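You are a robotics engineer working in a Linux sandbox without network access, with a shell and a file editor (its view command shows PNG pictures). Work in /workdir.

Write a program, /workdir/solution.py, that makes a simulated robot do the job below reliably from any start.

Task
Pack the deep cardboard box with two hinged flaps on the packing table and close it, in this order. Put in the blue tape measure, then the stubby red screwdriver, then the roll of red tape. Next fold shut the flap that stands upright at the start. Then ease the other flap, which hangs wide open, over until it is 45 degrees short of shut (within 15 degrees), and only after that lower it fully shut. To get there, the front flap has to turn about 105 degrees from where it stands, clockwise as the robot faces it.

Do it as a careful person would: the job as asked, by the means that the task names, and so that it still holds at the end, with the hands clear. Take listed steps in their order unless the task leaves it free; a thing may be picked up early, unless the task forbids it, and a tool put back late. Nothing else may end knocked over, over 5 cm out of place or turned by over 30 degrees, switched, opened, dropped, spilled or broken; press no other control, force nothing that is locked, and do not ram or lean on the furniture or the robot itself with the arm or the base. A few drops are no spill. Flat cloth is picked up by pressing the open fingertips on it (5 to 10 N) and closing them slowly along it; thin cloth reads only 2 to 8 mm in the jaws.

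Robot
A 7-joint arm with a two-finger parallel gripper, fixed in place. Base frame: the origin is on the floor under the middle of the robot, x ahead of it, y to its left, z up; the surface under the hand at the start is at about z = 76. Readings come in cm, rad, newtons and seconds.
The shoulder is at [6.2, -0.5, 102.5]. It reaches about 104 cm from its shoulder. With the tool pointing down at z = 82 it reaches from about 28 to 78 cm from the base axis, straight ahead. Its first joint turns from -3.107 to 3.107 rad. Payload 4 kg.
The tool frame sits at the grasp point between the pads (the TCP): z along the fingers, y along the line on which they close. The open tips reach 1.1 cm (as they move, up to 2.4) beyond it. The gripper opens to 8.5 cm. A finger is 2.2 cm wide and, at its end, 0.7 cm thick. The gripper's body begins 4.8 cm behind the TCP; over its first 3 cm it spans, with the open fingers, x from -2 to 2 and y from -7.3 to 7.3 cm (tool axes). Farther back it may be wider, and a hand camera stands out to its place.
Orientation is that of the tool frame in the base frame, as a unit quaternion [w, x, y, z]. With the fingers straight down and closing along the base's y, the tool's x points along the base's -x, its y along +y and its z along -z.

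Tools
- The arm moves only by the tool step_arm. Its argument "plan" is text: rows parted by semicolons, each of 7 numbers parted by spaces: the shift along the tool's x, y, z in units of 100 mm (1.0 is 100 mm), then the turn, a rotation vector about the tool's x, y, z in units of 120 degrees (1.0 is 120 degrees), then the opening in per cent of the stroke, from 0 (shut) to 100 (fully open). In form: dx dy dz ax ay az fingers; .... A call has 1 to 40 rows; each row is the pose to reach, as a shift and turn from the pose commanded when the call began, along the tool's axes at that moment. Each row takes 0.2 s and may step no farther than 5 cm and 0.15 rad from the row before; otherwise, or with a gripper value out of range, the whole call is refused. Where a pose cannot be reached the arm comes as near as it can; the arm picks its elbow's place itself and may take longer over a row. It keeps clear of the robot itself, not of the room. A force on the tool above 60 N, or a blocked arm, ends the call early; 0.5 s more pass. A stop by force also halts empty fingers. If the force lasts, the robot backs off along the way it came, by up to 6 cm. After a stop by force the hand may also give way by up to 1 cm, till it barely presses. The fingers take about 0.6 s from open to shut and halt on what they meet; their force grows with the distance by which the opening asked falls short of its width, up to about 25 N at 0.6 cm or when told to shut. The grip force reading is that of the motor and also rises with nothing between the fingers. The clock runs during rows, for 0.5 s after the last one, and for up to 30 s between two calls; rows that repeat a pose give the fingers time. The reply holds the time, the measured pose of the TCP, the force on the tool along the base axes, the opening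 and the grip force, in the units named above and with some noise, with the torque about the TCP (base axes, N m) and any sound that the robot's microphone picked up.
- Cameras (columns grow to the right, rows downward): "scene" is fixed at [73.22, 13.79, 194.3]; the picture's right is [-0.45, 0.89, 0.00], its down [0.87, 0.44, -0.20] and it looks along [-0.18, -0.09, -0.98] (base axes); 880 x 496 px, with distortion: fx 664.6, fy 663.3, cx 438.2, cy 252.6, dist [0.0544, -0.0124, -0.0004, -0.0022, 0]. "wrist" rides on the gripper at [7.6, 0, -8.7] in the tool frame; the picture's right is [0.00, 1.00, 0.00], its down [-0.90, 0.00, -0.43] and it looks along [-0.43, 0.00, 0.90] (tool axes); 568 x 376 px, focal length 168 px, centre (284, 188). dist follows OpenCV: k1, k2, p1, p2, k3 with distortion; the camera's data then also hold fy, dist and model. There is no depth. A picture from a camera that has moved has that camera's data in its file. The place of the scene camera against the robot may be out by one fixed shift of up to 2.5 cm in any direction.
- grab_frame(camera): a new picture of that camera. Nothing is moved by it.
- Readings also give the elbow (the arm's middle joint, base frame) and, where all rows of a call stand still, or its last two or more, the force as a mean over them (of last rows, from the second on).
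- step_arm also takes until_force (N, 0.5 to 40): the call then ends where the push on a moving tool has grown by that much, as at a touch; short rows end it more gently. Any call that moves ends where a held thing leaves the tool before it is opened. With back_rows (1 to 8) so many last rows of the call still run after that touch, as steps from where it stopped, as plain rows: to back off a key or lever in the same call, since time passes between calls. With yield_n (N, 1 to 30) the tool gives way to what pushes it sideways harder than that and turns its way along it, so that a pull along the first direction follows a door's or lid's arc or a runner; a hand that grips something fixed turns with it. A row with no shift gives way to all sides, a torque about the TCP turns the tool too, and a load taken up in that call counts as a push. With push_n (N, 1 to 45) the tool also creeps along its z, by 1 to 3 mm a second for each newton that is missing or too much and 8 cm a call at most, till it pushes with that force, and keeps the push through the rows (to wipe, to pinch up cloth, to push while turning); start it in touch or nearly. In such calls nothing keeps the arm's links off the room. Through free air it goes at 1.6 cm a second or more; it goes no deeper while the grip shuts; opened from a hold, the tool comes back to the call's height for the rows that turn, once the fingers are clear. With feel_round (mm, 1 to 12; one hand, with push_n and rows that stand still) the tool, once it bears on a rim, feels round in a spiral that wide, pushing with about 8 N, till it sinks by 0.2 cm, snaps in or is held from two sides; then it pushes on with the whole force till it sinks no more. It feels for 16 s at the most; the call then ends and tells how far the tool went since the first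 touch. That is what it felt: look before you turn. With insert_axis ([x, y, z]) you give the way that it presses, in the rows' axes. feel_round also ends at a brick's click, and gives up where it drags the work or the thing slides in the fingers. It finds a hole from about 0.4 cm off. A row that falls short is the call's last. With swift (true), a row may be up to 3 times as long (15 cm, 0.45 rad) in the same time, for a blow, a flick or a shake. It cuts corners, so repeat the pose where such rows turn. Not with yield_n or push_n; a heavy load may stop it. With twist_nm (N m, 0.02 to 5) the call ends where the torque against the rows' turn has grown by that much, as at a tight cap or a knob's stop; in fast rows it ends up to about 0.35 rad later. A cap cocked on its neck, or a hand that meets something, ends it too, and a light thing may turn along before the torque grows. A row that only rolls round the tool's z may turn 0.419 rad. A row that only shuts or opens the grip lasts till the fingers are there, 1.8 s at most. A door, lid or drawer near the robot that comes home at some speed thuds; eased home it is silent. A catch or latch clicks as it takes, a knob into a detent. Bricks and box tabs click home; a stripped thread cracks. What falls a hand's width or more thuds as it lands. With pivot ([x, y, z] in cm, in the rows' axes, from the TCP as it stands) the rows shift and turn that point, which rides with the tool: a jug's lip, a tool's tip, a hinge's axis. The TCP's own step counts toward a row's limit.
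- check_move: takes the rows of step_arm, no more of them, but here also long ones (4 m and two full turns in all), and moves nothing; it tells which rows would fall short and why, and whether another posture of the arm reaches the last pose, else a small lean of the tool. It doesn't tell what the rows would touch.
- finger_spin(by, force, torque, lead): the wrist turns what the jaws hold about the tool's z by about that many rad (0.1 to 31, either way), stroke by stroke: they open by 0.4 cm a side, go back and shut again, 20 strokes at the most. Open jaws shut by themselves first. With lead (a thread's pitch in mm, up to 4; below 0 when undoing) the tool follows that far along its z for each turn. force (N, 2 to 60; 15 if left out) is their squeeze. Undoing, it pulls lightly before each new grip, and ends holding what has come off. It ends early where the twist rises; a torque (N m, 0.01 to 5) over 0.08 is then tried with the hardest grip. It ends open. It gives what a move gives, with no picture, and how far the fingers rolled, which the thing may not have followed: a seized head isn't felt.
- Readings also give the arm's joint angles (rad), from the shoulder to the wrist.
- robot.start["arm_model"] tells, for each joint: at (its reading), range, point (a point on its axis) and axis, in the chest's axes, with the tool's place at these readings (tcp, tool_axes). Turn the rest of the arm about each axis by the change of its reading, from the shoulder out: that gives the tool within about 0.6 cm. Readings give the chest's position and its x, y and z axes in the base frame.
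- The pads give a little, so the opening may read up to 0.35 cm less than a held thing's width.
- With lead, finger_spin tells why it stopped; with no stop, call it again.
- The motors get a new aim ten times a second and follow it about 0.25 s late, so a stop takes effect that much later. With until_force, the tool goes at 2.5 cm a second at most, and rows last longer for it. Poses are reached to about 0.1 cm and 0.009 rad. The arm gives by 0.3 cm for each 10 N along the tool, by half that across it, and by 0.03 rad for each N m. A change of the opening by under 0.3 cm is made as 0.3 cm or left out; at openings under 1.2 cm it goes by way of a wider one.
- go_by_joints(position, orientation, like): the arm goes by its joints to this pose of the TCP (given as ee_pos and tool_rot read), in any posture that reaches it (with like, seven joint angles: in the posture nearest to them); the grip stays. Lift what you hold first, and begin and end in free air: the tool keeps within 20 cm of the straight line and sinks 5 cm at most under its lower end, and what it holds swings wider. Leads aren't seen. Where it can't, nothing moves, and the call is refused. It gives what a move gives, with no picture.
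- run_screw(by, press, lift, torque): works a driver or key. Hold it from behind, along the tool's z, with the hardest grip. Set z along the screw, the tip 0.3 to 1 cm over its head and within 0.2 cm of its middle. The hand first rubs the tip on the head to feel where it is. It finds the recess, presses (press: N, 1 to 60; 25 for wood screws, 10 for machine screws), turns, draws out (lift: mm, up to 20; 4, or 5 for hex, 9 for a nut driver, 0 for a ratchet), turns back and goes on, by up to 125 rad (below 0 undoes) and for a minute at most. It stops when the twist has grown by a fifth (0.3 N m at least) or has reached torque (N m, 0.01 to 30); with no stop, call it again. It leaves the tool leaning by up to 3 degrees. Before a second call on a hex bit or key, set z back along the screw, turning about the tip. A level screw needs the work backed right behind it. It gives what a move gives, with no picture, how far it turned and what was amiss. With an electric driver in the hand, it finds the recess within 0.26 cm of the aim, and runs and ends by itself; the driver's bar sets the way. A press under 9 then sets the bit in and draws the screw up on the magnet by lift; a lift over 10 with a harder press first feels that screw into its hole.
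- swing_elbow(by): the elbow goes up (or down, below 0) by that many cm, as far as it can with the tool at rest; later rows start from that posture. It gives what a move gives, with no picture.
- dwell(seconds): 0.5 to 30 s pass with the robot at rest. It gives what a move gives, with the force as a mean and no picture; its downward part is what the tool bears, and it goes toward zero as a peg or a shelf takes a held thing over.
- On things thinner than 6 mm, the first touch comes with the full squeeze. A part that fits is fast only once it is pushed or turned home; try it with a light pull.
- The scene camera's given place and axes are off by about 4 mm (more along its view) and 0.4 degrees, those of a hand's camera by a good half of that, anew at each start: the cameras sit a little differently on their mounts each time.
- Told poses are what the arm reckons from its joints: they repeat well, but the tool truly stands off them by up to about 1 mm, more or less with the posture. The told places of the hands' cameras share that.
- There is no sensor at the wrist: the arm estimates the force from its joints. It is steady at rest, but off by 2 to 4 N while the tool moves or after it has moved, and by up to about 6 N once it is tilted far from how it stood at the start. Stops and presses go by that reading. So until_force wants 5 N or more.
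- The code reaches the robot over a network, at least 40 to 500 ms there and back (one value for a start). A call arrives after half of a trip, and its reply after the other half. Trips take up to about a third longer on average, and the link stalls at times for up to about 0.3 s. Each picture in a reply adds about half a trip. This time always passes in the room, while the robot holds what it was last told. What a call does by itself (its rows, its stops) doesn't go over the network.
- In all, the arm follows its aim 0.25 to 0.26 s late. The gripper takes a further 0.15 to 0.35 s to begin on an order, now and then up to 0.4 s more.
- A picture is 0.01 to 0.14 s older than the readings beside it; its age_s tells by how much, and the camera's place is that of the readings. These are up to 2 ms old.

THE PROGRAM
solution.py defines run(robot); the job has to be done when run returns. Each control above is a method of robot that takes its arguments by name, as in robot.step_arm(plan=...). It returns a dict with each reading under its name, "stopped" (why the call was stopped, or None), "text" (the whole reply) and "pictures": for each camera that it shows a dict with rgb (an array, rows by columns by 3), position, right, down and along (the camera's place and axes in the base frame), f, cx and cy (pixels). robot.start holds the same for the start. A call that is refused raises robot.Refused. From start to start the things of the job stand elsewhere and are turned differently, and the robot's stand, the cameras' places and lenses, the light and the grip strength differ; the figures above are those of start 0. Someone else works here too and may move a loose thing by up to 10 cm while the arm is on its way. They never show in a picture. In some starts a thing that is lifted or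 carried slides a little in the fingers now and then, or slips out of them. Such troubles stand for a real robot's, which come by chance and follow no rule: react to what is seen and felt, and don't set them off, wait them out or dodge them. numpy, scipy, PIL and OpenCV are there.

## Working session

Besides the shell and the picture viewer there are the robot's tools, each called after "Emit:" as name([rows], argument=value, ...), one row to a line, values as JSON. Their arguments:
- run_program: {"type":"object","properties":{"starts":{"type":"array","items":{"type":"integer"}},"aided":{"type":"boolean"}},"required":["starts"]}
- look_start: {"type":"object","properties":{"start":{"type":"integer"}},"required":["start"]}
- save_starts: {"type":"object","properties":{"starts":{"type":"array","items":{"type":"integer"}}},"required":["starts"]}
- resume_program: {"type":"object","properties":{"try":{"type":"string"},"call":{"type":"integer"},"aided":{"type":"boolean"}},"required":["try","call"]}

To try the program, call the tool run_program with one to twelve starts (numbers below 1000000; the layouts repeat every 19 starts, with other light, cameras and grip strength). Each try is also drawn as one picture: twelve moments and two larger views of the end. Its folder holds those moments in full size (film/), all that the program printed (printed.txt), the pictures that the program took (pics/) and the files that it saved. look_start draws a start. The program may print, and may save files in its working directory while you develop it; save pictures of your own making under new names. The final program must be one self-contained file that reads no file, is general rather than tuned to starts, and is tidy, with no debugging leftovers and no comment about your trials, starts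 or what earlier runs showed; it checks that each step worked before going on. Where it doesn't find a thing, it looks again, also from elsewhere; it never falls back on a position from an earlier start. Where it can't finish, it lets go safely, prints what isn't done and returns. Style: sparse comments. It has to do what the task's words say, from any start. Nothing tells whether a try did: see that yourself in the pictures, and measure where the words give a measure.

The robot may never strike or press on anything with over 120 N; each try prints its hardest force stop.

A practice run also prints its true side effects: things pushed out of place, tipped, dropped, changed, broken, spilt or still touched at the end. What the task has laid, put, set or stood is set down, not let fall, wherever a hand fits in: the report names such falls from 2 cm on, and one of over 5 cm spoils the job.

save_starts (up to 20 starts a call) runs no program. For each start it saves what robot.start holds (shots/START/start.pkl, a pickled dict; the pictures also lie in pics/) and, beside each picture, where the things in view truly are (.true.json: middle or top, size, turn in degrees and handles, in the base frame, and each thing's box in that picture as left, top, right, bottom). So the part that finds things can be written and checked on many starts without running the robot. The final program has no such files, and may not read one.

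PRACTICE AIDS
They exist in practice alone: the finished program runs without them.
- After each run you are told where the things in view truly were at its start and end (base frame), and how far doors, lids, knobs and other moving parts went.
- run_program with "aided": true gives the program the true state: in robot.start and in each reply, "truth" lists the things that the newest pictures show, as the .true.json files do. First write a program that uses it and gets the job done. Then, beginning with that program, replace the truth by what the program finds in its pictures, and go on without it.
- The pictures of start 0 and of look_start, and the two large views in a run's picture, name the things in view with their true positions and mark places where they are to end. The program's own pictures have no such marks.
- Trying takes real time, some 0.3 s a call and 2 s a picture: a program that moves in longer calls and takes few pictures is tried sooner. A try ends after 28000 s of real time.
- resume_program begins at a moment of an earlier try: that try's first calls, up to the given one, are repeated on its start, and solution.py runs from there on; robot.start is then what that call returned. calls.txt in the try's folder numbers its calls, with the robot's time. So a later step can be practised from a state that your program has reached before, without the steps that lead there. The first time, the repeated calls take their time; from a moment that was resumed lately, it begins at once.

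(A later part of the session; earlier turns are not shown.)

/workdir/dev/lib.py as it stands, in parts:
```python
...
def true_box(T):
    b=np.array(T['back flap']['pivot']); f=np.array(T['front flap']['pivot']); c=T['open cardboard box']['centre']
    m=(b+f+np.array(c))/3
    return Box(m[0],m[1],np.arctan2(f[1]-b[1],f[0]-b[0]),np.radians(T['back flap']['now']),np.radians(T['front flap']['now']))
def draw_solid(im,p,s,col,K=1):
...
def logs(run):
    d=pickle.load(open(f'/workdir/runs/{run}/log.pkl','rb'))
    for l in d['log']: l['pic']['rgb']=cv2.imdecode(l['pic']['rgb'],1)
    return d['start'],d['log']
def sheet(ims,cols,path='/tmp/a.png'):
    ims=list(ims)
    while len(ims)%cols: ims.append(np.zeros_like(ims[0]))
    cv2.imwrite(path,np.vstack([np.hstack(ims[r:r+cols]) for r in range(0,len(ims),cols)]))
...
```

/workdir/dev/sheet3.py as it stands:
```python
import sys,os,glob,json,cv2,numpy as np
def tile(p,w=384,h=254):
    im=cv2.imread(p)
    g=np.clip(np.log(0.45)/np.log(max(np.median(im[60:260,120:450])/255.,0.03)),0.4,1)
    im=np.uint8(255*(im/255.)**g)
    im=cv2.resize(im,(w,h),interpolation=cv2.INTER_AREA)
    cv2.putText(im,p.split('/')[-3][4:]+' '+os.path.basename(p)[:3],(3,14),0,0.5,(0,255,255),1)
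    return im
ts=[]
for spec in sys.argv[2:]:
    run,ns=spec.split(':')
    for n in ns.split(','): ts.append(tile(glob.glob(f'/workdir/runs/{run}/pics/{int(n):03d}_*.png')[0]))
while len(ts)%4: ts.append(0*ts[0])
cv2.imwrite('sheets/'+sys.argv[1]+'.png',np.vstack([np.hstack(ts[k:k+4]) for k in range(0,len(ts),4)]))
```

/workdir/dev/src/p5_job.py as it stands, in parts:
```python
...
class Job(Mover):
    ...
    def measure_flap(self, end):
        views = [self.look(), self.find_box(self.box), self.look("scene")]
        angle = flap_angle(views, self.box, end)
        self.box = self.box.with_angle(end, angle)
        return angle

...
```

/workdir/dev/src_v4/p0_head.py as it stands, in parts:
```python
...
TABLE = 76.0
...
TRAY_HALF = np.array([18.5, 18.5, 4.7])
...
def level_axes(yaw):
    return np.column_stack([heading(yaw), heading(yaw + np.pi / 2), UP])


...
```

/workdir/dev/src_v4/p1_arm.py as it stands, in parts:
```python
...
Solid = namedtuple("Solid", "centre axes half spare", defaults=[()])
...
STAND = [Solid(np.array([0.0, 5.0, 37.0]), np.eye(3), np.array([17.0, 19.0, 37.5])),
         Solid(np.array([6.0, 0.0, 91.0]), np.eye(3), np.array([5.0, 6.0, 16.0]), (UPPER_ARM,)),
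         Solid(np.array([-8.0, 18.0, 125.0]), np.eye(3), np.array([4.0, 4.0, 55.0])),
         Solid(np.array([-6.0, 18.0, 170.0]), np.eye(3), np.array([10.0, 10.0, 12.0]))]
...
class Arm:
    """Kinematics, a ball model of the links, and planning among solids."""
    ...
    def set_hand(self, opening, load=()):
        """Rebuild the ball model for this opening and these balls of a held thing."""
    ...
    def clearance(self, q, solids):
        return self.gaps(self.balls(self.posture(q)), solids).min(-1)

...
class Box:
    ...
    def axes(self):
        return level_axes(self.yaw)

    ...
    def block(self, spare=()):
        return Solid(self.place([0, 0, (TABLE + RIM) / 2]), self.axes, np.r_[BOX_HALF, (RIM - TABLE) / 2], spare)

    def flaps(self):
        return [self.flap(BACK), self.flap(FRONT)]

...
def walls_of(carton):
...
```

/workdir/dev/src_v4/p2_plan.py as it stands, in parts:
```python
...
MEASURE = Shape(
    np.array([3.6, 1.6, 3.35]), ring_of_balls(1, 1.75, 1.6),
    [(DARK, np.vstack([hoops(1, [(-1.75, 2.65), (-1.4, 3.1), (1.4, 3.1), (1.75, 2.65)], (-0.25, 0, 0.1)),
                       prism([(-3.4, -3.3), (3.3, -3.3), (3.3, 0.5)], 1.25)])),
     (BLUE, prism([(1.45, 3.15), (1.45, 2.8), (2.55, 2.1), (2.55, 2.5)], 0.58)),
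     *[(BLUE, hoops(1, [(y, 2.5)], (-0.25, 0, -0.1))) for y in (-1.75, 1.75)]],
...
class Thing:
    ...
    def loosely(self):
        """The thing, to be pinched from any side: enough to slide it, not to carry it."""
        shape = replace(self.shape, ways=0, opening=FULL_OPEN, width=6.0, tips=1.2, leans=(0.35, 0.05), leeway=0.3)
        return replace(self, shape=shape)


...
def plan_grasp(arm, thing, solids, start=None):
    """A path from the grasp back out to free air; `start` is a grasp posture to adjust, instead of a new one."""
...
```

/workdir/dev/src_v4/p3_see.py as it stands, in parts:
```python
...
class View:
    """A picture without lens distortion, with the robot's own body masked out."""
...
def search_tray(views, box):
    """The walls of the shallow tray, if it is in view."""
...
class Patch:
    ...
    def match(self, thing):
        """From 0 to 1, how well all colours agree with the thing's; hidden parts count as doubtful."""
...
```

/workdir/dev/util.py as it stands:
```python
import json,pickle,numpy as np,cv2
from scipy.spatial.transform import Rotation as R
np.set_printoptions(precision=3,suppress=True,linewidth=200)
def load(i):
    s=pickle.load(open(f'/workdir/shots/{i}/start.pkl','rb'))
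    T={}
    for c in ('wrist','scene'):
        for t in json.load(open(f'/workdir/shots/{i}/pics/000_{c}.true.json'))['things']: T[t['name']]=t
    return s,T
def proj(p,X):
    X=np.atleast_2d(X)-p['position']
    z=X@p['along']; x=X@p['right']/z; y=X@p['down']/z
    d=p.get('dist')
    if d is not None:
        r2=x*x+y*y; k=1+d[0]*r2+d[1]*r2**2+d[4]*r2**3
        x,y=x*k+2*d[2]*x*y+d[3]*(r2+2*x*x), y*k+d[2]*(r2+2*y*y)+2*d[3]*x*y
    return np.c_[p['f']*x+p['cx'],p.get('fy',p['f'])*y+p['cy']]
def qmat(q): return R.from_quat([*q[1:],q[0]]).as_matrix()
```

Emit:
run_program(starts=[110,111,112,113,114,115,116,117,118,122,125,141], aided=true)

```text
start 110: the program ran to its end; ended at 311 s after 149 calls; force stops 0; side effects: none; picture: runs/032_start110/film.png
truly, at the start (base frame, cm): tape measure middle [46.3, 29.4, 79.3], turned -154.0 degrees; open cardboard box middle [77.7, 16.5, 89.5], turned 173.0 degrees; stubby screwdriver middle [50.4, -1.5, 77.6], turned 160.0 degrees; insulating tape middle [56.9, -20.1, 76.9], turned 40.0 degrees; back flap middle [75.4, -3.2, 112.6], turned to 90.0 degrees (shut 0.0, open 170.0); front flap middle [81.0, 44.5, 107.9], turned to 150.3 degrees (shut 0.0, open 170.0)
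truly, at the end (base frame, cm): open cardboard box middle [77.7, 16.5, 89.5], turned 173.0 degrees; insulating tape middle [76.5, 16.4, 77.3], turned 99.0 degrees; back flap middle [76.5, 6.2, 103.1], turned to 0.0 degrees (shut 0.0, open 170.0); front flap middle [78.9, 26.5, 103.2], turned to 0.6 degrees (shut 0.0, open 170.0)
truly, parts that move: back flap turns from 0 (shut) to 170 (open) degrees: 90 at the start, 0 to 90 on the way, 0 at the end; front flap turns from 0 (shut) to 170 (open) degrees: 150.3 at the start, 0.6 to 150.7 on the way, 0.6 at the end
The box is packed and shut.
calls 149 cpu 37 stops 0 approaches 4 pushes 3

start 111: the program ran to its end; ended at 299 s after 137 calls; force stops 0; side effects: none; picture: runs/032_start111/film.png
truly, at the start (base frame, cm): tape measure middle [35.9, -22.8, 79.3], turned 119.0 degrees; open cardboard box middle [71.7, -18.5, 89.5], turned 137.0 degrees; stubby screwdriver middle [34.0, -5.0, 77.6], turned -160.0 degrees; insulating tape middle [30.8, -33.9, 76.9], turned 88.0 degrees; back flap middle [58.2, -33.0, 112.6], turned to 90.0 degrees (shut 0.0, open 170.0); front flap middle [90.9, 2.2, 107.9], turned to 150.3 degrees (shut 0.0, open 170.0)
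truly, at the end (base frame, cm): open cardboard box middle [71.7, -18.5, 89.5], turned 137.0 degrees; insulating tape middle [70.9, -17.4, 77.3], turned 143.0 degrees; back flap middle [64.7, -26.1, 103.1], turned to -0.0 degrees (shut 0.0, open 170.0); front flap middle [78.6, -11.1, 103.2], turned to 0.4 degrees (shut 0.0, open 170.0)
truly, parts that move: back flap turns from 0 (shut) to 170 (open) degrees: 90 at the start, -0 to 90 on the way, -0 at the end; front flap turns from 0 (shut) to 170 (open) degrees: 150.3 at the start, 0.4 to 150.7 on the way, 0.4 at the end
The box is packed and shut.
calls 137 cpu 35 stops 0 approaches 4 pushes 3

start 112: the program ran to its end; ended at 339 s after 133 calls; force stops 0; side effects: none; picture: runs/032_start112/film.png
truly, at the start (base frame, cm): tape measure middle [55.7, 29.9, 79.3], turned -80.0 degrees; open cardboard box middle [77.7, -19.1, 89.5], turned -172.0 degrees; stubby screwdriver middle [35.5, 22.9, 77.6], turned 120.0 degrees; insulating tape middle [42.4, -26.7, 76.9], turned 62.0 degrees; back flap middle [80.6, -38.7, 112.6], turned to 90.0 degrees (shut 0.0, open 170.0); front flap middle [73.6, 8.8, 107.9], turned to 150.3 degrees (shut 0.0, open 170.0)
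truly, at the end (base frame, cm): open cardboard box middle [77.7, -19.1, 89.5], turned -172.0 degrees; insulating tape middle [76.5, -19.1, 77.3], turned 153.0 degrees; back flap middle [79.2, -29.3, 103.2], turned to 0.2 degrees (shut 0.0, open 170.0); front flap middle [76.2, -9.1, 103.2], turned to 0.5 degrees (shut 0.0, open 170.0)
truly, parts that move: back flap turns from 0 (shut) to 170 (open) degrees: 90 at the start, 0.2 to 90 on the way, 0.2 at the end; front flap turns from 0 (shut) to 170 (open) degrees: 150.3 at the start, 0.5 to 150.8 on the way, 0.5 at the end
The box is packed and shut.
calls 133 cpu 32 stops 0 approaches 3 pushes 3

start 113: the program ran to its end; ended at 227 s after 102 calls; force stops 0; side effects: none; picture: runs/032_start113/film.png
truly, at the start (base frame, cm): tape measure middle [45.2, 25.0, 79.3], turned -73.0 degrees; open cardboard box middle [74.1, 5.7, 89.5], turned 170.0 degrees; stubby screwdriver middle [48.0, 1.6, 77.6], turned 99.0 degrees; insulating tape middle [46.3, -17.3, 76.9], turned 120.0 degrees; back flap middle [70.8, -13.8, 112.6], turned to 90.0 degrees (shut 0.0, open 170.0); front flap middle [78.8, 33.5, 107.9], turned to 150.3 degrees (shut 0.0, open 170.0)
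truly, at the end (base frame, cm): tape measure middle [64.8, 33.2, 79.4], turned 92.0 degrees; open cardboard box middle [74.3, 5.7, 89.5], turned 170.0 degrees; stubby screwdriver middle [48.0, 1.6, 77.6], turned 99.0 degrees; insulating tape middle [46.3, -17.3, 76.9], turned 120.0 degrees; back flap middle [70.9, -13.8, 112.6], turned to 90.0 degrees (shut 0.0, open 170.0); front flap middle [79.2, 33.5, 107.8], turned to 151.0 degrees (shut 0.0, open 170.0); small cardboard tray middle [79.8, 56.5, 79.6], turned -92.0 degrees
truly, parts that move: back flap turns from 0 (shut) to 170 (open) degrees: 90 at the start, 90 to 90 on the way, 90 at the end; front flap turns from 0 (shut) to 170 (open) degrees: 150.3 at the start, 150.3 to 151 on the way, 151 at the end
Stopped: the tape measure could not be put in the box. Not done: put in the tape measure, put in the screwdriver, put in the roll of tape, shut the upright flap, ease the other flap to 45 degrees, shut the other flap.
calls 102 cpu 114 stops 1 approaches 4 pushes 0

start 114: the program ran to its end; ended at 468 s after 203 calls; force stops 0; side effects: none; picture: runs/032_start114/film.png
truly, at the start (base frame, cm): tape measure middle [47.8, 12.8, 79.3], turned 79.0 degrees; open cardboard box middle [75.5, 9.6, 89.5], turned -156.0 degrees; stubby screwdriver middle [33.1, 1.2, 77.6], turned 77.0 degrees; insulating tape middle [43.0, -16.1, 76.9], turned -177.0 degrees; back flap middle [83.6, -8.5, 112.6], turned to 90.0 degrees (shut 0.0, open 170.0); front flap middle [64.0, 35.4, 107.9], turned to 150.3 degrees (shut 0.0, open 170.0)
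truly, at the end (base frame, cm): open cardboard box middle [75.5, 9.6, 89.5], turned -156.0 degrees; stubby screwdriver middle [68.2, 18.3, 78.0], turned 158.0 degrees; insulating tape middle [74.3, 9.2, 77.3], turned -163.0 degrees; back flap middle [79.7, 0.2, 103.2], turned to 0.4 degrees (shut 0.0, open 170.0); front flap middle [71.4, 18.8, 103.3], turned to 1.2 degrees (shut 0.0, open 170.0)
truly, parts that move: back flap turns from 0 (shut) to 170 (open) degrees: 90 at the start, 0.4 to 90 on the way, 0.4 at the end; front flap turns from 0 (shut) to 170 (open) degrees: 150.3 at the start, 1.2 to 150.8 on the way, 1.2 at the end
The box is packed and shut.
calls 203 cpu 43 stops 5 approaches 10 pushes 3

start 115: the program ran to its end; ended at 343 s after 144 calls; force stops 0; side effects: none; picture: runs/032_start115/film.png
truly, at the start (base frame, cm): tape measure middle [73.2, 24.8, 79.3], turned -36.0 degrees; open cardboard box middle [45.9, -15.3, 89.5], turned -5.0 degrees; stubby screwdriver middle [71.2, 5.4, 77.6], turned 11.0 degrees; insulating tape middle [55.9, 23.8, 76.9], turned -93.0 degrees; back flap middle [47.8, 4.4, 112.6], turned to 90.0 degrees (shut 0.0, open 170.0); front flap middle [43.2, -43.4, 107.9], turned to 150.3 degrees (shut 0.0, open 170.0)
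truly, at the end (base frame, cm): open cardboard box middle [45.9, -15.3, 89.5], turned -5.0 degrees; insulating tape middle [44.9, -15.2, 77.3], turned -176.0 degrees; back flap middle [46.9, -5.1, 103.1], turned to -0.0 degrees (shut 0.0, open 170.0); front flap middle [44.9, -25.4, 103.3], turned to 0.7 degrees (shut 0.0, open 170.0)
truly, parts that move: back flap turns from 0 (shut) to 170 (open) degrees: 90 at the start, 0 to 90 on the way, -0 at the end; front flap turns from 0 (shut) to 170 (open) degrees: 150.3 at the start, 0.7 to 150.7 on the way, 0.7 at the end
The box is packed and shut.
calls 144 cpu 32 stops 0 approaches 3 pushes 3

start 116: the program ran to its end; ended at 341 s after 138 calls; force stops 0; side effects: none; picture: runs/032_start116/film.png
truly, at the start (base frame, cm): tape measure middle [53.2, 27.3, 79.3], turned 104.0 degrees; open cardboard box middle [75.1, 6.7, 89.5], turned -159.0 degrees; stubby screwdriver middle [44.1, 13.8, 77.6], turned -23.0 degrees; insulating tape middle [51.5, 2.3, 76.9], turned -179.0 degrees; back flap middle [82.2, -11.8, 112.6], turned to 90.0 degrees (shut 0.0, open 170.0); front flap middle [65.0, 33.0, 107.9], turned to 150.3 degrees (shut 0.0, open 170.0)
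truly, at the end (base frame, cm): open cardboard box middle [75.1, 6.7, 89.5], turned -159.0 degrees; insulating tape middle [74.7, 6.8, 77.3], turned 141.0 degrees; back flap middle [78.8, -2.9, 103.2], turned to 0.2 degrees (shut 0.0, open 170.0); front flap middle [71.5, 16.1, 103.2], turned to 0.5 degrees (shut 0.0, open 170.0)
truly, parts that move: back flap turns from 0 (shut) to 170 (open) degrees: 90 at the start, 0.2 to 90 on the way, 0.2 at the end; front flap turns from 0 (shut) to 170 (open) degrees: 150.3 at the start, 0.5 to 150.8 on the way, 0.5 at the end
The box is packed and shut.
calls 138 cpu 35 stops 0 approaches 3 pushes 3

start 117: the program ran to its end; ended at 201 s after 102 calls; force stops 0; side effects: stubby screwdriver on the floor; stubby screwdriver was dropped, not set down; stubby screwdriver was let fall 77 cm into its place; picture: runs/032_start117/film.png
truly, at the start (base frame, cm): tape measure middle [47.8, 12.1, 79.3], turned 12.0 degrees; open cardboard box middle [71.3, 8.3, 89.5], turned -22.0 degrees; stubby screwdriver middle [33.0, -10.9, 77.6], turned -68.0 degrees; insulating tape middle [44.0, -8.5, 76.9], turned 131.0 degrees; back flap middle [78.8, 26.6, 112.6], turned to 90.0 degrees (shut 0.0, open 170.0); front flap middle [60.6, -17.8, 107.9], turned to 150.3 degrees (shut 0.0, open 170.0)
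truly, at the end (base frame, cm): tape measure middle [74.0, 18.6, 79.7], turned -71.0 degrees; open cardboard box middle [71.3, 8.3, 89.5], turned -22.0 degrees; insulating tape middle [44.0, -8.5, 76.9], turned 131.0 degrees; back flap middle [78.8, 26.6, 112.6], turned to 90.0 degrees (shut 0.0, open 170.0); front flap middle [60.6, -17.8, 107.9], turned to 150.4 degrees (shut 0.0, open 170.0)
truly, parts that move: back flap turns from 0 (shut) to 170 (open) degrees: 90 at the start, 90 to 90 on the way, 90 at the end; front flap turns from 0 (shut) to 170 (open) degrees: 150.3 at the start, 150.3 to 150.4 on the way, 150.4 at the end
Stopped: the screwdriver was not found. Not done: put in the screwdriver, put in the roll of tape, shut the upright flap, ease the other flap to 45 degrees, shut the other flap.
calls 102 cpu 22 stops 1 approaches 2 pushes 0

start 118: the program ran to its end; ended at 372 s after 152 calls; force stops 0; side effects: none; picture: runs/032_start118/film.png
truly, at the start (base frame, cm): tape measure middle [50.0, 31.6, 79.3], turned 71.0 degrees; open cardboard box middle [77.0, -6.4, 89.5], turned -46.0 degrees; stubby screwdriver middle [48.4, -5.2, 77.6], turned -95.0 degrees; insulating tape middle [48.3, 6.7, 76.9], turned -35.0 degrees; back flap middle [91.3, 7.3, 112.6], turned to 90.0 degrees (shut 0.0, open 170.0); front flap middle [56.6, -25.9, 107.9], turned to 150.3 degrees (shut 0.0, open 170.0)
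truly, at the end (base frame, cm): open cardboard box middle [77.0, -6.4, 89.5], turned -46.0 degrees; insulating tape middle [76.4, -6.0, 77.3], turned -35.0 degrees; back flap middle [84.4, 0.7, 103.1], turned to -0.0 degrees (shut 0.0, open 170.0); front flap middle [69.7, -13.4, 103.1], turned to -0.0 degrees (shut 0.0, open 170.0)
truly, parts that move: back flap turns from 0 (shut) to 170 (open) degrees: 90 at the start, -0 to 90 on the way, -0 at the end; front flap turns from 0 (shut) to 170 (open) degrees: 150.3 at the start, -0 to 150.9 on the way, -0 at the end
The box is packed and shut.
calls 152 cpu 33 stops 0 approaches 3 pushes 3

start 122: the program ran to its end; ended at 415 s after 220 calls; force stops 0; side effects: none; picture: runs/032_start122/film.png
truly, at the start (base frame, cm): tape measure middle [49.5, 25.0, 79.3], turned 159.0 degrees; open cardboard box middle [84.1, 6.9, 89.5], turned -177.0 degrees; stubby screwdriver middle [45.5, 2.5, 77.6], turned -98.0 degrees; insulating tape middle [59.2, -10.8, 76.9], turned 104.0 degrees; back flap middle [85.2, -12.9, 112.6], turned to 90.0 degrees (shut 0.0, open 170.0); front flap middle [82.5, 35.0, 107.9], turned to 150.3 degrees (shut 0.0, open 170.0)
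truly, at the end (base frame, cm): tape measure middle [49.5, 25.0, 79.3], turned 159.0 degrees; open cardboard box middle [84.1, 6.9, 89.5], turned -177.0 degrees; stubby screwdriver middle [45.5, 2.5, 77.6], turned -98.0 degrees; insulating tape middle [59.2, -10.8, 76.9], turned 104.0 degrees; back flap middle [85.2, -12.9, 112.6], turned to 90.0 degrees (shut 0.0, open 170.0); front flap middle [82.5, 35.0, 107.9], turned to 150.3 degrees (shut 0.0, open 170.0)
truly, parts that move: back flap turns from 0 (shut) to 170 (open) degrees: 90 at the start, 90 to 90 on the way, 90 at the end; front flap turns from 0 (shut) to 170 (open) degrees: 150.3 at the start, 150.3 to 150.3 on the way, 150.3 at the end
Stopped: the tape measure could not be put in the box. Not done: put in the tape measure, put in the screwdriver, put in the roll of tape, shut the upright flap, ease the other flap to 45 degrees, shut the other flap.
calls 220 cpu 110 stops 0 approaches 30 pushes 0

start 125: the program ran to its end; ended at 334 s after 153 calls; force stops 0; side effects: none; picture: runs/032_start125/film.png
truly, at the start (base frame, cm): tape measure middle [49.6, 17.0, 79.3], turned 90.0 degrees; open cardboard box middle [84.6, -10.0, 89.5], turned 174.0 degrees; stubby screwdriver middle [40.4, 25.0, 77.6], turned 81.0 degrees; insulating tape middle [47.3, -12.3, 76.9], turned -17.0 degrees; back flap middle [82.7, -29.7, 112.6], turned to 90.0 degrees (shut 0.0, open 170.0); front flap middle [87.3, 18.1, 107.9], turned to 150.3 degrees (shut 0.0, open 170.0)
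truly, at the end (base frame, cm): tape measure middle [87.5, -18.4, 79.7], turned 88.0 degrees; open cardboard box middle [84.6, -10.0, 89.5], turned 174.0 degrees; insulating tape middle [87.1, -10.3, 77.3], turned 66.0 degrees; back flap middle [83.6, -20.3, 103.2], turned to 0.2 degrees (shut 0.0, open 170.0); front flap middle [85.6, 0.1, 103.2], turned to 0.5 degrees (shut 0.0, open 170.0)
truly, parts that move: back flap turns from 0 (shut) to 170 (open) degrees: 90 at the start, 0.2 to 90 on the way, 0.2 at the end; front flap turns from 0 (shut) to 170 (open) degrees: 150.3 at the start, 0.5 to 150.8 on the way, 0.5 at the end
The box is packed and shut.
calls 153 cpu 33 stops 2 approaches 4 pushes 3

start 141: the program ran to its end; ended at 354 s after 158 calls; force stops 0; side effects: none; picture: runs/032_start141/film.png
truly, at the start (base frame, cm): tape measure middle [49.5, 25.0, 79.3], turned 159.0 degrees; open cardboard box middle [84.1, 6.9, 89.5], turned -177.0 degrees; stubby screwdriver middle [45.5, 2.5, 77.6], turned -98.0 degrees; insulating tape middle [59.2, -10.8, 76.9], turned 104.0 degrees; back flap middle [85.2, -12.9, 112.6], turned to 90.0 degrees (shut 0.0, open 170.0); front flap middle [82.5, 35.1, 107.9], turned to 150.3 degrees (shut 0.0, open 170.0)
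truly, at the end (base frame, cm): open cardboard box middle [84.1, 6.9, 89.5], turned -177.0 degrees; insulating tape middle [86.2, 6.2, 77.3], turned 177.0 degrees; back flap middle [84.7, -3.4, 103.2], turned to 0.1 degrees (shut 0.0, open 170.0); front flap middle [83.5, 17.0, 103.2], turned to 0.3 degrees (shut 0.0, open 170.0)
truly, parts that move: back flap turns from 0 (shut) to 170 (open) degrees: 90 at the start, 0.1 to 90 on the way, 0.1 at the end; front flap turns from 0 (shut) to 170 (open) degrees: 150.3 at the start, 0.3 to 150.9 on the way, 0.3 at the end
The box is packed and shut.
calls 158 cpu 36 stops 1 approaches 4 pushes 3
```

```bash
cd /workdir/dev; OMP_NUM_THREADS=1 python d14.py 032; grep -h "^flap_angle" ../runs/032*/dev.txt | tr '\n' ';' | sed 's/flap_angle//g'
```

```text
032_start110 in maxF 4.7 gap 1.7 planfail 0 travelfail 0 left 0 slid 0 dev 0 box 0.49 tray refused 6
032_start111 in maxF 4.5 gap 2.0 planfail 0 travelfail 0 left 0 slid 0 dev 0 box 0.45 tray refused 3
032_start112 in maxF 4.5 gap 2.1 planfail 0 travelfail 0 left 0 slid 0 dev 0 box 0.49 tray refused 3
032_start113 [False, False, False] maxF 4.3 gap 0.5 planfail 261 travelfail 1 left 1 slid 0 dev 0 box 0.49 tray refused 0
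032_start114 in maxF 3.6 gap 2.2 planfail 0 travelfail 3 left 5 slid 2 dev 0 box 0.53 NOTRAY refused 1
032_start115 in maxF 7.1 gap 2.4 planfail 0 travelfail 0 left 0 slid 0 dev 0.16 box 0.50 tray refused 3
032_start116 in maxF 4.3 gap 2.3 planfail 0 travelfail 0 left 0 slid 0 dev 0 box 0.47 tray refused 1
032_start117 [True, False, False] maxF 6.3 gap 2.6 planfail 0 travelfail 1 left 1 slid 0 dev 1.16 box 0.51 tray refused 0
032_start118 in maxF 6.8 gap 1.6 planfail 0 travelfail 0 left 0 slid 0 dev 0 box 0.40 tray refused 2
032_start122 [False, False, False] maxF 3.3 gap 5.2 planfail 0 travelfail 0 left 0 slid 0 dev 0 box 0.50 tray refused 0
032_start125 in maxF 5.1 gap 1.3 planfail 0 travelfail 0 left 0 slid 0 dev 0.13 box 0.52 tray refused 7
032_start141 in maxF 6.4 gap 1.7 planfail 0 travelfail 0 left 1 slid 1 dev 0.1 box 0.52 tray refused 7
 0 true [0.4, 150.7]; 46 true [0.1, 46.0]; 4 true [0.0, 0.6]; 1 true [0.4, 150.7]; 45 true [0.1, 45.5]; 1 true [-0.0, 0.4]; 0 true [0.7, 150.8]; 48 true [0.4, 46.4]; 0 true [0.2, 0.5]; 0 true [0.8, 150.8]; 46 true [0.5, 46.2]; 0 true [0.4, 1.2]; 0 true [0.3, 150.7]; 46 true [0.0, 46.1]; 0 true [-0.0, 0.7]; 0 true [0.6, 150.8]; 45 true [0.3, 44.7]; 0 true [0.2, 0.5]; 0 true [0.1, 150.9]; 45 true [-0.0, 44.8]; 0 true [-0.0, -0.0]; 0 true [0.6, 150.8]; 46 true [0.3, 46.0]; 1 true [0.2, 0.5]; 0 true [0.6, 150.9]; 45 true [0.3, 46.0]; 0 true [0.1, 0.3];
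```

```bash
cd /workdir/runs; grep -v "go_b.*dq 0.0[0-9] $" 032_start122/dev.txt | cut -c1-170 | head -42; echo ......; grep "^spot tape measure\|fit_thing" 032_start122/dev.txt | cut -c1-60 | sort | uniq -c | sort -rn | head -12
```

```text
> survey
  #1 picture scene survey
search_box 0.50 err [-1.11 -1.41] 0.1deg
> find_box
  #5 picture wrist find_box
search_box 0.61 err [ 0.01 -0.27] -0.3deg
  #6 picture scene survey
search_tray [80. 60. 81.]
spot tape measure NONE true [49.5, 25.0, 79.3] tilt 1
spot tape measure s0 m0.89 err 0.14 -10deg true [49.5, 25.0, 79.3] tilt 1
spot screwdriver NONE true [45.5, 2.5, 77.6] tilt 0
spot screwdriver s0 m0.72 err 0.30 2deg true [45.5, 2.5, 77.6] tilt 0
spot roll of tape s0 m0.91 err 0.21 0deg true [59.2, -10.8, 76.9] tilt 0
spot roll of tape NONE true [59.2, -10.8, 76.9] tilt 0
survey err [ 0.01 -0.27] -0.3deg shift [-1.1  1.1  0. ]
> pack:measure
  #7 picture scene pack:measure
  #8 picture wrist pack:measure
spot tape measure s0 m0.89 err 0.14 -10deg true [49.5, 25.0, 79.3] tilt 1
> grasp:measure
best_path gap 5.24
> approach:measure
  #9 step t22.1 [70.9, 4.79, 126.63] F[1.0, 0.2, -2.3] w5.99 g0 
  #13 picture wrist approach:measure
spot tape measure s0 m0.91 err 0.45 -5deg true [49.5, 25.0, 79.3] tilt 1
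spot screwdriver s0 m0.90 err 0.10 0deg true [45.5, 2.5, 77.6] tilt 0
spot roll of tape NONE true [59.2, -10.8, 76.9] tilt 0
best_path gap 5.24
  #14 step10 t34.8 [49.05, 25.18, 79.25] F[0.4, -0.2, -1.4] w5.99 g0 
  #15 picture wrist approach:measure
fit_thing at grasp m0.79 moved 0.89
  #16 step t37.2 [48.77, 25.16, 90.29] F[1.9, 0.7, -2.0] w5.99 g0 
  #17 picture wrist approach:measure
spot tape measure s0 m0.92 err 0.43 -3deg true [49.5, 25.0, 79.3] tilt 1
spot screwdriver s0 m0.90 err 0.13 2deg true [45.5, 2.5, 77.6] tilt 0
spot roll of tape NONE true [59.2, -10.8, 76.9] tilt 0
> grasp:measure
best_path gap 5.24
> approach:measure
  #18 step t40.2 [48.76, 25.14, 90.28] F[1.9, 0.6, -2.2] w5.99 g0 
  #20 picture wrist approach:measure
spot tape measure s0 m0.92 err 0.40 -1deg true [49.5, 25.0, 79.3] tilt 1
......
     18 spot tape measure s0 m0.92 err 0.45 -3deg true [49.5, 25.0, 
     18 spot tape measure s0 m0.92 err 0.45 -2deg true [49.5, 25.0, 
     11 fit_thing at grasp m0.78 moved 0.89
     10 fit_thing at grasp m0.79 moved 0.89
      5 spot tape measure s0 m0.91 err 0.45 -2deg true [49.5, 25.0, 
      3 spot tape measure s0 m0.92 err 0.45 -4deg true [49.5, 25.0, 
      3 spot tape measure s0 m0.92 err 0.45 -1deg true [49.5, 25.0, 
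      2 spot tape measure s0 m0.92 err 0.43 -3deg true [49.5, 25.0, 
      2 spot tape measure s0 m0.89 err 0.14 -10deg true [49.5, 25.0,
      2 fit_thing at grasp m0.79 moved 0.92
      2 fit_thing at grasp m0.79 moved 0.87
      2 fit_thing at grasp m0.78 moved 0.92
```

```bash
cd /workdir/runs; awk '/pack:measure/{p=1} p' 032_start113/dev.txt | grep -v "go_b.*dq 0.0[0-9] $" | grep -v "picture\|spot screw\|spot roll\|^depth" | uniq -c | cut -c5-175 | head -60; echo; echo == 117;  awk '/pack:screw/{p=1} p' 032_start117/dev.txt | grep -v "picture\|^depth" | cut -c1-150 | head -26
```

```text
  1 > pack:measure
  1 spot tape measure s0 m0.85 err 0.21 5deg true [45.2, 25.0, 79.3] tilt 1
  1 > grasp:measure
  1 best_path gap 5.24
  1 > approach:measure
  1   #9 step t23.9 [58.85, 3.34, 128.09] F[0.2, 1.4, 0.0] w5.99 g0 
  1 spot tape measure s0 m0.94 err 0.40 -1deg true [45.2, 25.0, 79.3] tilt 1
  1 best_path gap 5.24
  1   #13 step10 t37.2 [45.24, 24.61, 79.29] F[-0.2, 0.2, 1.2] w5.99 g0 
  1 fit_thing at grasp m0.84 moved 0.20
  1   #15 step t39.1 [45.24, 24.61, 79.28] F[0.6, 1.6, 1.1] w3.28 g22 
  1 best_path gap 2.67
  1 > lift
  1   #17 step t42.6 [45.04, 24.47, 90.33] F[1.9, 0.5, -3.2] w3.28 g22 
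  1 lift True
  1 > put_in:measure
  1   #20 go_b t46.3 [58.87, 15.27, 114.86] F[-0.6, 0.3, 0.6] w0.00 g18 dq 0.04 STOP[the held thing left the tool; the commanded pose is now the measured one] heard: thud 
  1 travel FAILED
  1 put_in False
  1 > let_go
  1 spot tape measure s0 m0.79 err 0.39 7deg true [64.8, 33.2, 79.4] tilt 104
  1 > grasp:measure
  3 best_path FAILED
  1 > make_room:measure
  1 spot tape measure s0 m0.81 err 0.18 7deg true [64.8, 33.2, 79.4] tilt 103
  3 best_path FAILED
  1 best_path gap 0.54
  1 > approach:measure
  1   #26 step t63.3 [54.3, 34.78, 93.24] F[0.8, 0.6, 2.1] w8.51 g0 
  1 spot tape measure s0 m0.83 err 0.40 7deg true [64.8, 33.2, 79.4] tilt 103
  3 best_path FAILED
  1 > grasp:measure
  3 best_path FAILED
  1 > make_room:measure
  1 spot tape measure s0 m0.80 err 0.32 5deg true [64.8, 33.2, 79.4] tilt 103
  6 best_path FAILED
  1 > grasp:measure
  3 best_path FAILED
  1 > make_room:measure
  1 spot tape measure s0 m0.79 err 0.30 4deg true [64.8, 33.2, 79.4] tilt 103
  6 best_path FAILED
  1 > grasp:measure
  3 best_path FAILED
  1 > make_room:measure
  1 spot tape measure s0 m0.79 err 0.30 5deg true [64.8, 33.2, 79.4] tilt 103
  6 best_path FAILED
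  1 > grasp:measure
  3 best_path FAILED
  1 > make_room:measure
  1 spot tape measure s0 m0.78 err 0.22 5deg true [64.8, 33.2, 79.4] tilt 103
  3 best_path FAILED
  1 best_path gap 0.45
  1 > approach:measure
  1   #41 step t97.7 [53.73, 27.67, 91.77] F[0.3, -0.2, -0.2] w8.51 g0 
  1 spot tape measure s0 m0.82 err 0.35 3deg true [64.8, 33.2, 79.4] tilt 103
  3 best_path FAILED
  1 > grasp:measure
  3 best_path FAILED
  1 > make_room:measure
  1 spot tape measure s0 m0.78 err 0.32 6deg true [64.8, 33.2, 79.4] tilt 103

== 117
> pack:screwdriver
spot screwdriver s0 m0.85 err 0.71 0deg true [33.0, -10.9, 77.6] tilt 0
> grasp:screwdriver
best_path gap 3.61
> approach:screwdriver
  #35 step t82.0 [79.99, 18.59, 111.1] F[0.0, -0.6, -2.8] w6.25 g0 
  #36 go_b t83.4 [78.38, 17.05, 110.85] F[-1.5, -1.3, -0.8] w6.20 g0 dq 0.02 
  #37 go_b t85.3 [70.32, 11.66, 115.4] F[0.0, -0.3, -3.2] w6.25 g0 dq 0.01 
  #38 go_b t87.2 [63.56, 12.32, 112.59] F[2.3, -1.4, -1.5] w6.20 g0 dq 0.02 
  #39 go_b t89.1 [53.96, 9.48, 110.01] F[-1.5, -1.9, -1.9] w6.25 g0 dq 0.02 
  #40 go_b t90.8 [43.7, 6.46, 105.38] F[-0.2, -0.4, -2.9] w6.25 g0 dq 0.02 
  #41 go_b t92.9 [36.29, -4.8, 93.07] F[0.5, 1.4, -0.8] w6.20 g0 dq 0.07 
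  #42 go_b t94.2 [32.49, -9.01, 89.74] F[1.6, 1.7, 0.3] w6.25 g0 dq 0.04 
spot screwdriver s0 m0.90 err 0.38 -1deg true [33.0, -10.9, 77.6] tilt 0
spot roll of tape s0 m0.96 err 0.25 0deg true [44.0, -8.5, 76.9] tilt 0
best_path gap 3.82
  #44 step10 t100.7 [31.91, -8.63, 78.78] F[0.6, 0.4, -1.5] w6.20 g0 
fit_thing at grasp m0.92 moved 0.07
  #46 step t103.6 [31.86, -8.69, 78.83] F[-1.7, 1.0, 1.9] w3.52 g41 
best_path gap 2.57
> lift
  #48 step t106.8 [31.66, -8.46, 89.68] F[-0.1, -2.0, -2.7] w3.52 g41 
lift True
> put_in:screwdriver
  #50 go_b t110.0 [40.77, 9.04, 100.05] F[-2.6, 0.0, -0.5] w0.00 g33 dq 0.13 STOP[the held thing left the tool; the commanded pose is now the measured
travel FAILED
```

```bash
cd /workdir/runs; python - <<'E'
import glob,re,numpy as np,collections
D=collections.defaultdict(list); slips=[]
for f in sorted(glob.glob('0*/dev.txt')):
    if f[:3]<'019' or f[:3] in('021','022','027','031'): continue
    L=open(f).read().split('\n'); item=''; seen=set()
    for i,l in enumerate(L):
        if l.startswith('> pack:'): item=l[7:]
        m=re.match(r'fit_thing at grasp m(\S+) moved (\S+)',l)
        if m and (f,item) not in seen: seen.add((f,item)); D[item].append((float(m[1]),float(m[2])))
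        if 'held thing left' in l:
            p=eval(re.search(r'(\[.*?\])',l)[1]); nm={'measure':'tape measure','screwdriver':'screwdriver','tape':'roll of tape'}[item]
            t=[re.search(r'true (\[.*?\])',k) for k in L[i:i+40] if k.startswith('spot') and nm in k][:2]
            t=eval(t[-1][1]) if t and t[-1] else None
            slips.append((item,f[:-8],l.split()[1][:4],np.round(p).tolist(),t,t and round(float(np.hypot(t[0]-p[0],t[1]-p[1])))))
for k,v in D.items():
    v=np.array(v); print(k,len(v),'match low',np.sort(v[:,0])[:6],'moved high',np.sort(v[:,1])[-9:])
print(collections.Counter(s[0] for s in slips))
for s in sorted(slips):
    if s[0]=='screwdriver': print(*s[1:])
for k in('measure','tape'): print(k,sorted((int(s[3][2]),s[5]) for s in slips if s[0]==k))
E
```

```text
measure 74 match low [0.76 0.77 0.78 0.79 0.79 0.79] moved high [0.27 0.3  0.36 0.45 0.45 0.45 0.49 0.65 0.89]
screwdriver 68 match low [0.14 0.4  0.47 0.51 0.51 0.52] moved high [0.36 3.39 3.98 4.   4.   4.   4.   4.   4.  ]
tape 65 match low [0.49 0.56 0.64 0.88 0.88 0.88] moved high [0.2  0.2  0.21 0.21 0.22 0.27 0.89 1.44 1.79]
Counter({'screwdriver': 26, 'measure': 21, 'tape': 6})
020_start32 step [43.0, 54.0, 93.0] [35.3, 49.5, 77.0] 9
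020_start33 step [25.0, 59.0, 85.0] [25.8, 57.0, 77.6] 2
020_start33 step [25.0, 59.0, 90.0] [22.2, 78.8, 77.6] 20
023_start49 go_b [62.0, 8.0, 107.0] [65.7, -16.1, 77.6] 25
023_start50 go_b [48.0, 12.0, 99.0] [43.4, -6.1, 76.9] 19
023_start50 step [41.0, 23.0, 90.0] [40.5, 23.6, 77.6] 1
023_start56 go_b [56.0, 4.0, 114.0] [63.5, 10.2, 77.8] 9
024_start61 go_b [73.0, -3.0, 114.0] [70.6, -10.3, 77.7] 7
024_start61 step [42.0, -3.0, 84.0] [42.3, -4.6, 77.6] 2
024_start62 step [72.0, -19.0, 105.0] [74.4, -20.2, 77.3] 2
024_start63 go_b [49.0, 13.0, 100.0] [33.6, 0.4, 77.6] 20
024_start71 go_b [33.0, 56.0, 105.0] [34.0, 62.1, 1.6] 6
025_start72 step [80.0, 26.0, 106.0] [73.9, 34.2, 78.3] 10
025_start80 step [48.0, -3.0, 86.0] [51.2, -5.2, 77.4] 4
025_start80 step [75.0, -10.0, 93.0] [77.3, -10.3, 77.8] 3
025_start82 go_b [60.0, 0.0, 110.0] [79.3, 27.1, 76.9] 33
026_start87 step [92.0, -3.0, 83.0] [91.4, -4.3, 78.0] 2
026_start88 step [41.0, 29.0, 87.0] [39.6, 30.0, 77.7] 2
026_start88 step [41.0, 29.0, 87.0] [39.9, 30.2, 77.7] 2
026_start88 step [41.0, 30.0, 86.0] [40.0, 30.8, 77.6] 2
026_start90 step [25.0, 59.0, 86.0] [25.8, 57.2, 77.6] 2
030_start103 go_b [78.0, 10.0, 115.0] [75.3, 3.5, 77.8] 7
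032_start114 go_b [55.0, -2.0, 104.0] [53.3, -6.2, 77.6] 4
032_start114 step [33.0, -1.0, 87.0] [36.7, 0.9, 77.0] 4
032_start117 go_b [41.0, 9.0, 100.0] [13.5, 18.1, 6.3] 29
032_start141 step [46.0, 5.0, 85.0] [46.5, 2.5, 77.6] 3
measure [(80, 6), (86, 2), (87, 1), (88, 0), (88, 1), (89, 1), (90, 1), (96, 4), (98, 7), (103, 5), (103, 5), (103, 11), (104, 5), (104, 6), (105, 2), (105, 9), (110, 7), (110, 8), (113, 3), (115, 19), (116, 19)]
tape [(85, 0), (88, 2), (89, 0), (94, 4), (101, 2), (113, 5)]
```

```bash
cd /workdir/dev; cat t_wall.py | head -40; grep "search_tray\|survey err" ../runs/032_start113/dev.txt; python sheet3.py a 032_start113:$(ls ../runs/032_start113/pics | grep "wrist.png" | sed -n '9p;10p;11p' | cut -c1-3 | paste -sd,),$(ls ../runs/032_start113/pics | grep "scene.png" | tail -1 | cut -c1-3)
```

```text
from lib import *
import lib,sys
rng=np.random.default_rng(int(sys.argv[1]))
shapes=dict(M=MEASURE,F=FLAT_MEASURES[0],D=DRIVER,R=ROLL,S=STANDING_ROLL)
s,T=load(0); arm=Arm(s); box=Box(72,0,np.pi/2)
for n in sys.argv[2]:
    sh=shapes[n]
    for gap in (0.05,1,2,3.5,5):
        o=[]
        for rel in (0,20,40,60,75,90,-90,-60,-30):
            yaw=np.radians(rel)+np.pi/2   # 0 = parallel to the wall
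            th=Thing(sh,np.array([50,rng.uniform(-12,12),TABLE+sh.half[2]]),yaw)
            B=th.load(np.zeros(3),np.eye(3)); dx=box.x-BOX_HALF[1]-gap-(B[:,0]+B[:,3]).max()
            th=replace(th,centre=th.centre+[dx,0,0])
            solids=STAND+[box.block()]+box.flaps()
            p=first_plan(plan_grasp,arm,th,solids)
            c=' '
            if p is None: p=first_plan(plan_grasp,arm,th.loosely(),solids); c='L'
            if p is None: o.append('      X     '); continue
            t=arm.posture(p[0]).tool
            o.append(c+'%3.1f %3.0f %3.0f'%(arm.clearance(p,solids).min(),np.degrees(np.arcsin(t[2,0])),np.degrees(np.arcsin(t[2,1]))))
            if sh.round: break
        print(n,'%.1f'%gap,'|'.join(o))
search_tray [80. 53. 81.]
survey err [-0.19 -0.03] 0.3deg shift [1.7 1.9 0. ]
```

View /workdir/dev/sheets/a.png

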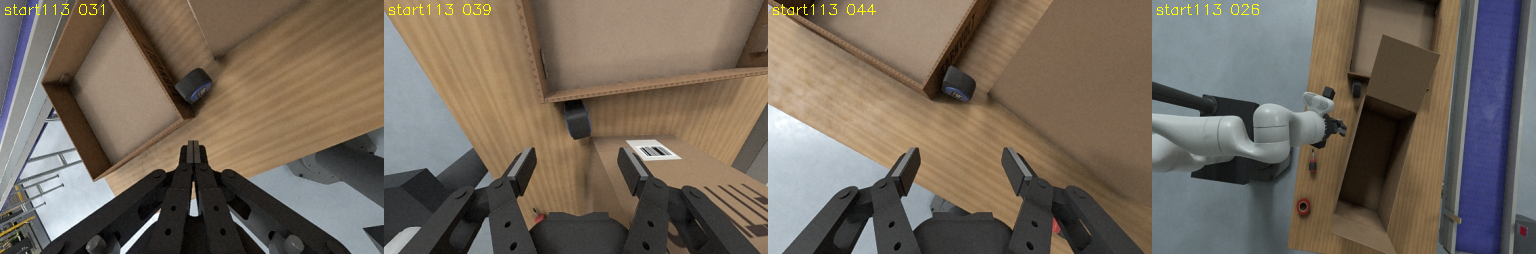

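```bash
cd /workdir/dev; export OMP_NUM_THREADS=1; python - <<'E'
import glob,re,collections
D=collections.defaultdict(list)
for f in sorted(glob.glob('/workdir/runs/0*/dev.txt')):
    if f.split('/')[3][:3]<'023': continue
    n=int(re.search(r'start(\d+)',f)[1]); m=re.search(r'search_tray (.*)',open(f).read())
    D[n%19].append(re.sub(r'[\[\].]| +81\.?','',m[1]).strip().replace('  ',' ').replace(' ',','))
for k in sorted(D): print(k,' '.join(D[k]))
E
cat > t_113.py <<'E'
from lib import *
import time
start,log=logs('032_start113'); arm=Arm(start); T=log[-1]['truth']; box=true_box(T); print([k for k in T])
def V(l):
    arm.set_hand(l['state']['gripper_width'])
    return View(l['pic'],arm,np.array(l['state']['joint angles']),*((2.5,np.array([1.7,1.9,0])) if l['cam']=='scene' else ()))
def c(w): return (np.mean([s.centre for s in w],0).round(1),round(np.degrees(np.arctan2(w[0].axes[1,0],w[0].axes[0,0]))%90)) if w else None
for l in log[1:16]:
    t=time.time(); print(l['n'],l['cam'],l['tag'],c(search_tray([V(l)],box)),'%.1fs'%(time.time()-t))
tray=walls_of(Solid(np.array([79.8,56.5,TABLE+4.7]),level_axes(np.radians(-92)),TRAY_HALF))
th=Thing(MEASURE,np.array([64.8,33.2,TABLE+3.35]),np.radians(99))
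for t in (th,th.loosely()):
    print([None if p is None else round(arm.clearance(p,tray+[box.block(),*box.flaps()]).min(),1) for p in (plan_grasp(arm,t,STAND+tray+[box.block(),*box.flaps()]) for _ in range(3))])
E
python t_113.py
```

```text
0 55,52 none 55,52 none none
1 106,-8 107,-10 107,-10
2 70,62 68,61 70,62
3 61,53 62,52 62,52
4 75,54 75,54 75,54
5 110,-9 111,-10
6 none none
7 80,-85 -85
8 79,61 80,59 80,59 80,58 80,61 80,60 80,60 79,60
9 83,66 84,66 83,66
10 102,-10 102,-10 none
11 70,54 71,54 70,54 71,54 71,54 70,54
12 60,79 59,78 61,77
13 91,70 90,69 90,69
14 none none 79,88 80,88
15 68,68 69,67 69,67 68,67 69,67
16 69,27 69,27 67,29 69,29
17 75,57 75,56 74,57 75,56
18 79,54 80,54 79,54 80,53
['tape measure', 'open cardboard box', 'stubby screwdriver', 'insulating tape', 'back flap', 'front flap', 'small cardboard tray']
5 wrist find_box (array([79.5, 53. , 80.7]), 89) 0.6s
6 scene survey (array([80. , 50. , 80.7]), 89) 0.7s
7 scene pack:measure None 0.6s
8 wrist pack:measure (array([79.5, 53. , 80.7]), 89) 0.6s
12 wrist approach:measure None 0.5s
14 wrist approach:measure None 0.3s
16 wrist lift None 0.3s
18 wrist lift None 0.5s
21 scene pack:measure None 0.7s
22 wrist pack:measure None 0.6s
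25 wrist make_room:measure (array([78.9, 55.1, 80.7]), 88) 0.6s
30 wrist approach:measure None 0.5s
34 wrist make_room:measure (array([78.5, 53.3, 80.7]), 87) 0.5s
36 wrist make_room:measure (array([78.6, 53.5, 80.7]), 87) 0.6s
38 wrist make_room:measure (array([78.7, 54.2, 80.7]), 87) 0.6s
[np.float64(1.7), np.float64(1.7), np.float64(1.7)]
[np.float64(1.7), np.float64(1.6), np.float64(1.7)]
```

```bash
cd /workdir/dev; export OMP_NUM_THREADS=1; cat > t_113b.py <<'E'
from lib import *
start,log=logs('032_start113'); arm=Arm(start); T=log[-1]['truth']; box=true_box(T); print(T['small cardboard tray']); print(T['tape measure'])
print([l['truth'].get('small cardboard tray',{}).get('centre') for l in log[:16]])
ims=[]
for n in (5,25,34):
    l=[l for l in log if l['n']==n][0]; p=dict(l['pic']); p={k:(np.array(v) if isinstance(v,list) else v) for k,v in p.items()}
    im=np.ascontiguousarray(l['pic']['rgb'][...,::-1])
    for c,col in (((79.8,56.5),(0,255,0)),((79.5,53),(0,0,255))):
        draw_solid(im,p,Solid(np.array([*c,TABLE+4.7]),level_axes(np.radians(-92)),TRAY_HALF),col)
    ims.append(im)
sheet(ims,3)
E
python t_113b.py
```

```text
{'name': 'small cardboard tray', 'centre': [79.8, 56.5, 79.6], 'size': [38.5, 38.5, 7.2], 'yaw': -92.0, 'tilt': 0, 'foot_top_z': [76.0, 83.2]}
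{'name': 'tape measure', 'centre': [64.8, 33.2, 79.4], 'size': [7.2, 3.2, 6.7], 'yaw': 92.0, 'tilt': 103, 'foot_top_z': [75.1, 83.7]}
[None, None, None, None, None, None, None, None, None, None, None, [79.8, 56.5, 79.6], [79.8, 56.5, 79.6], [79.8, 56.5, 79.6], [79.8, 56.5, 79.6], [79.8, 56.5, 79.6]]
```

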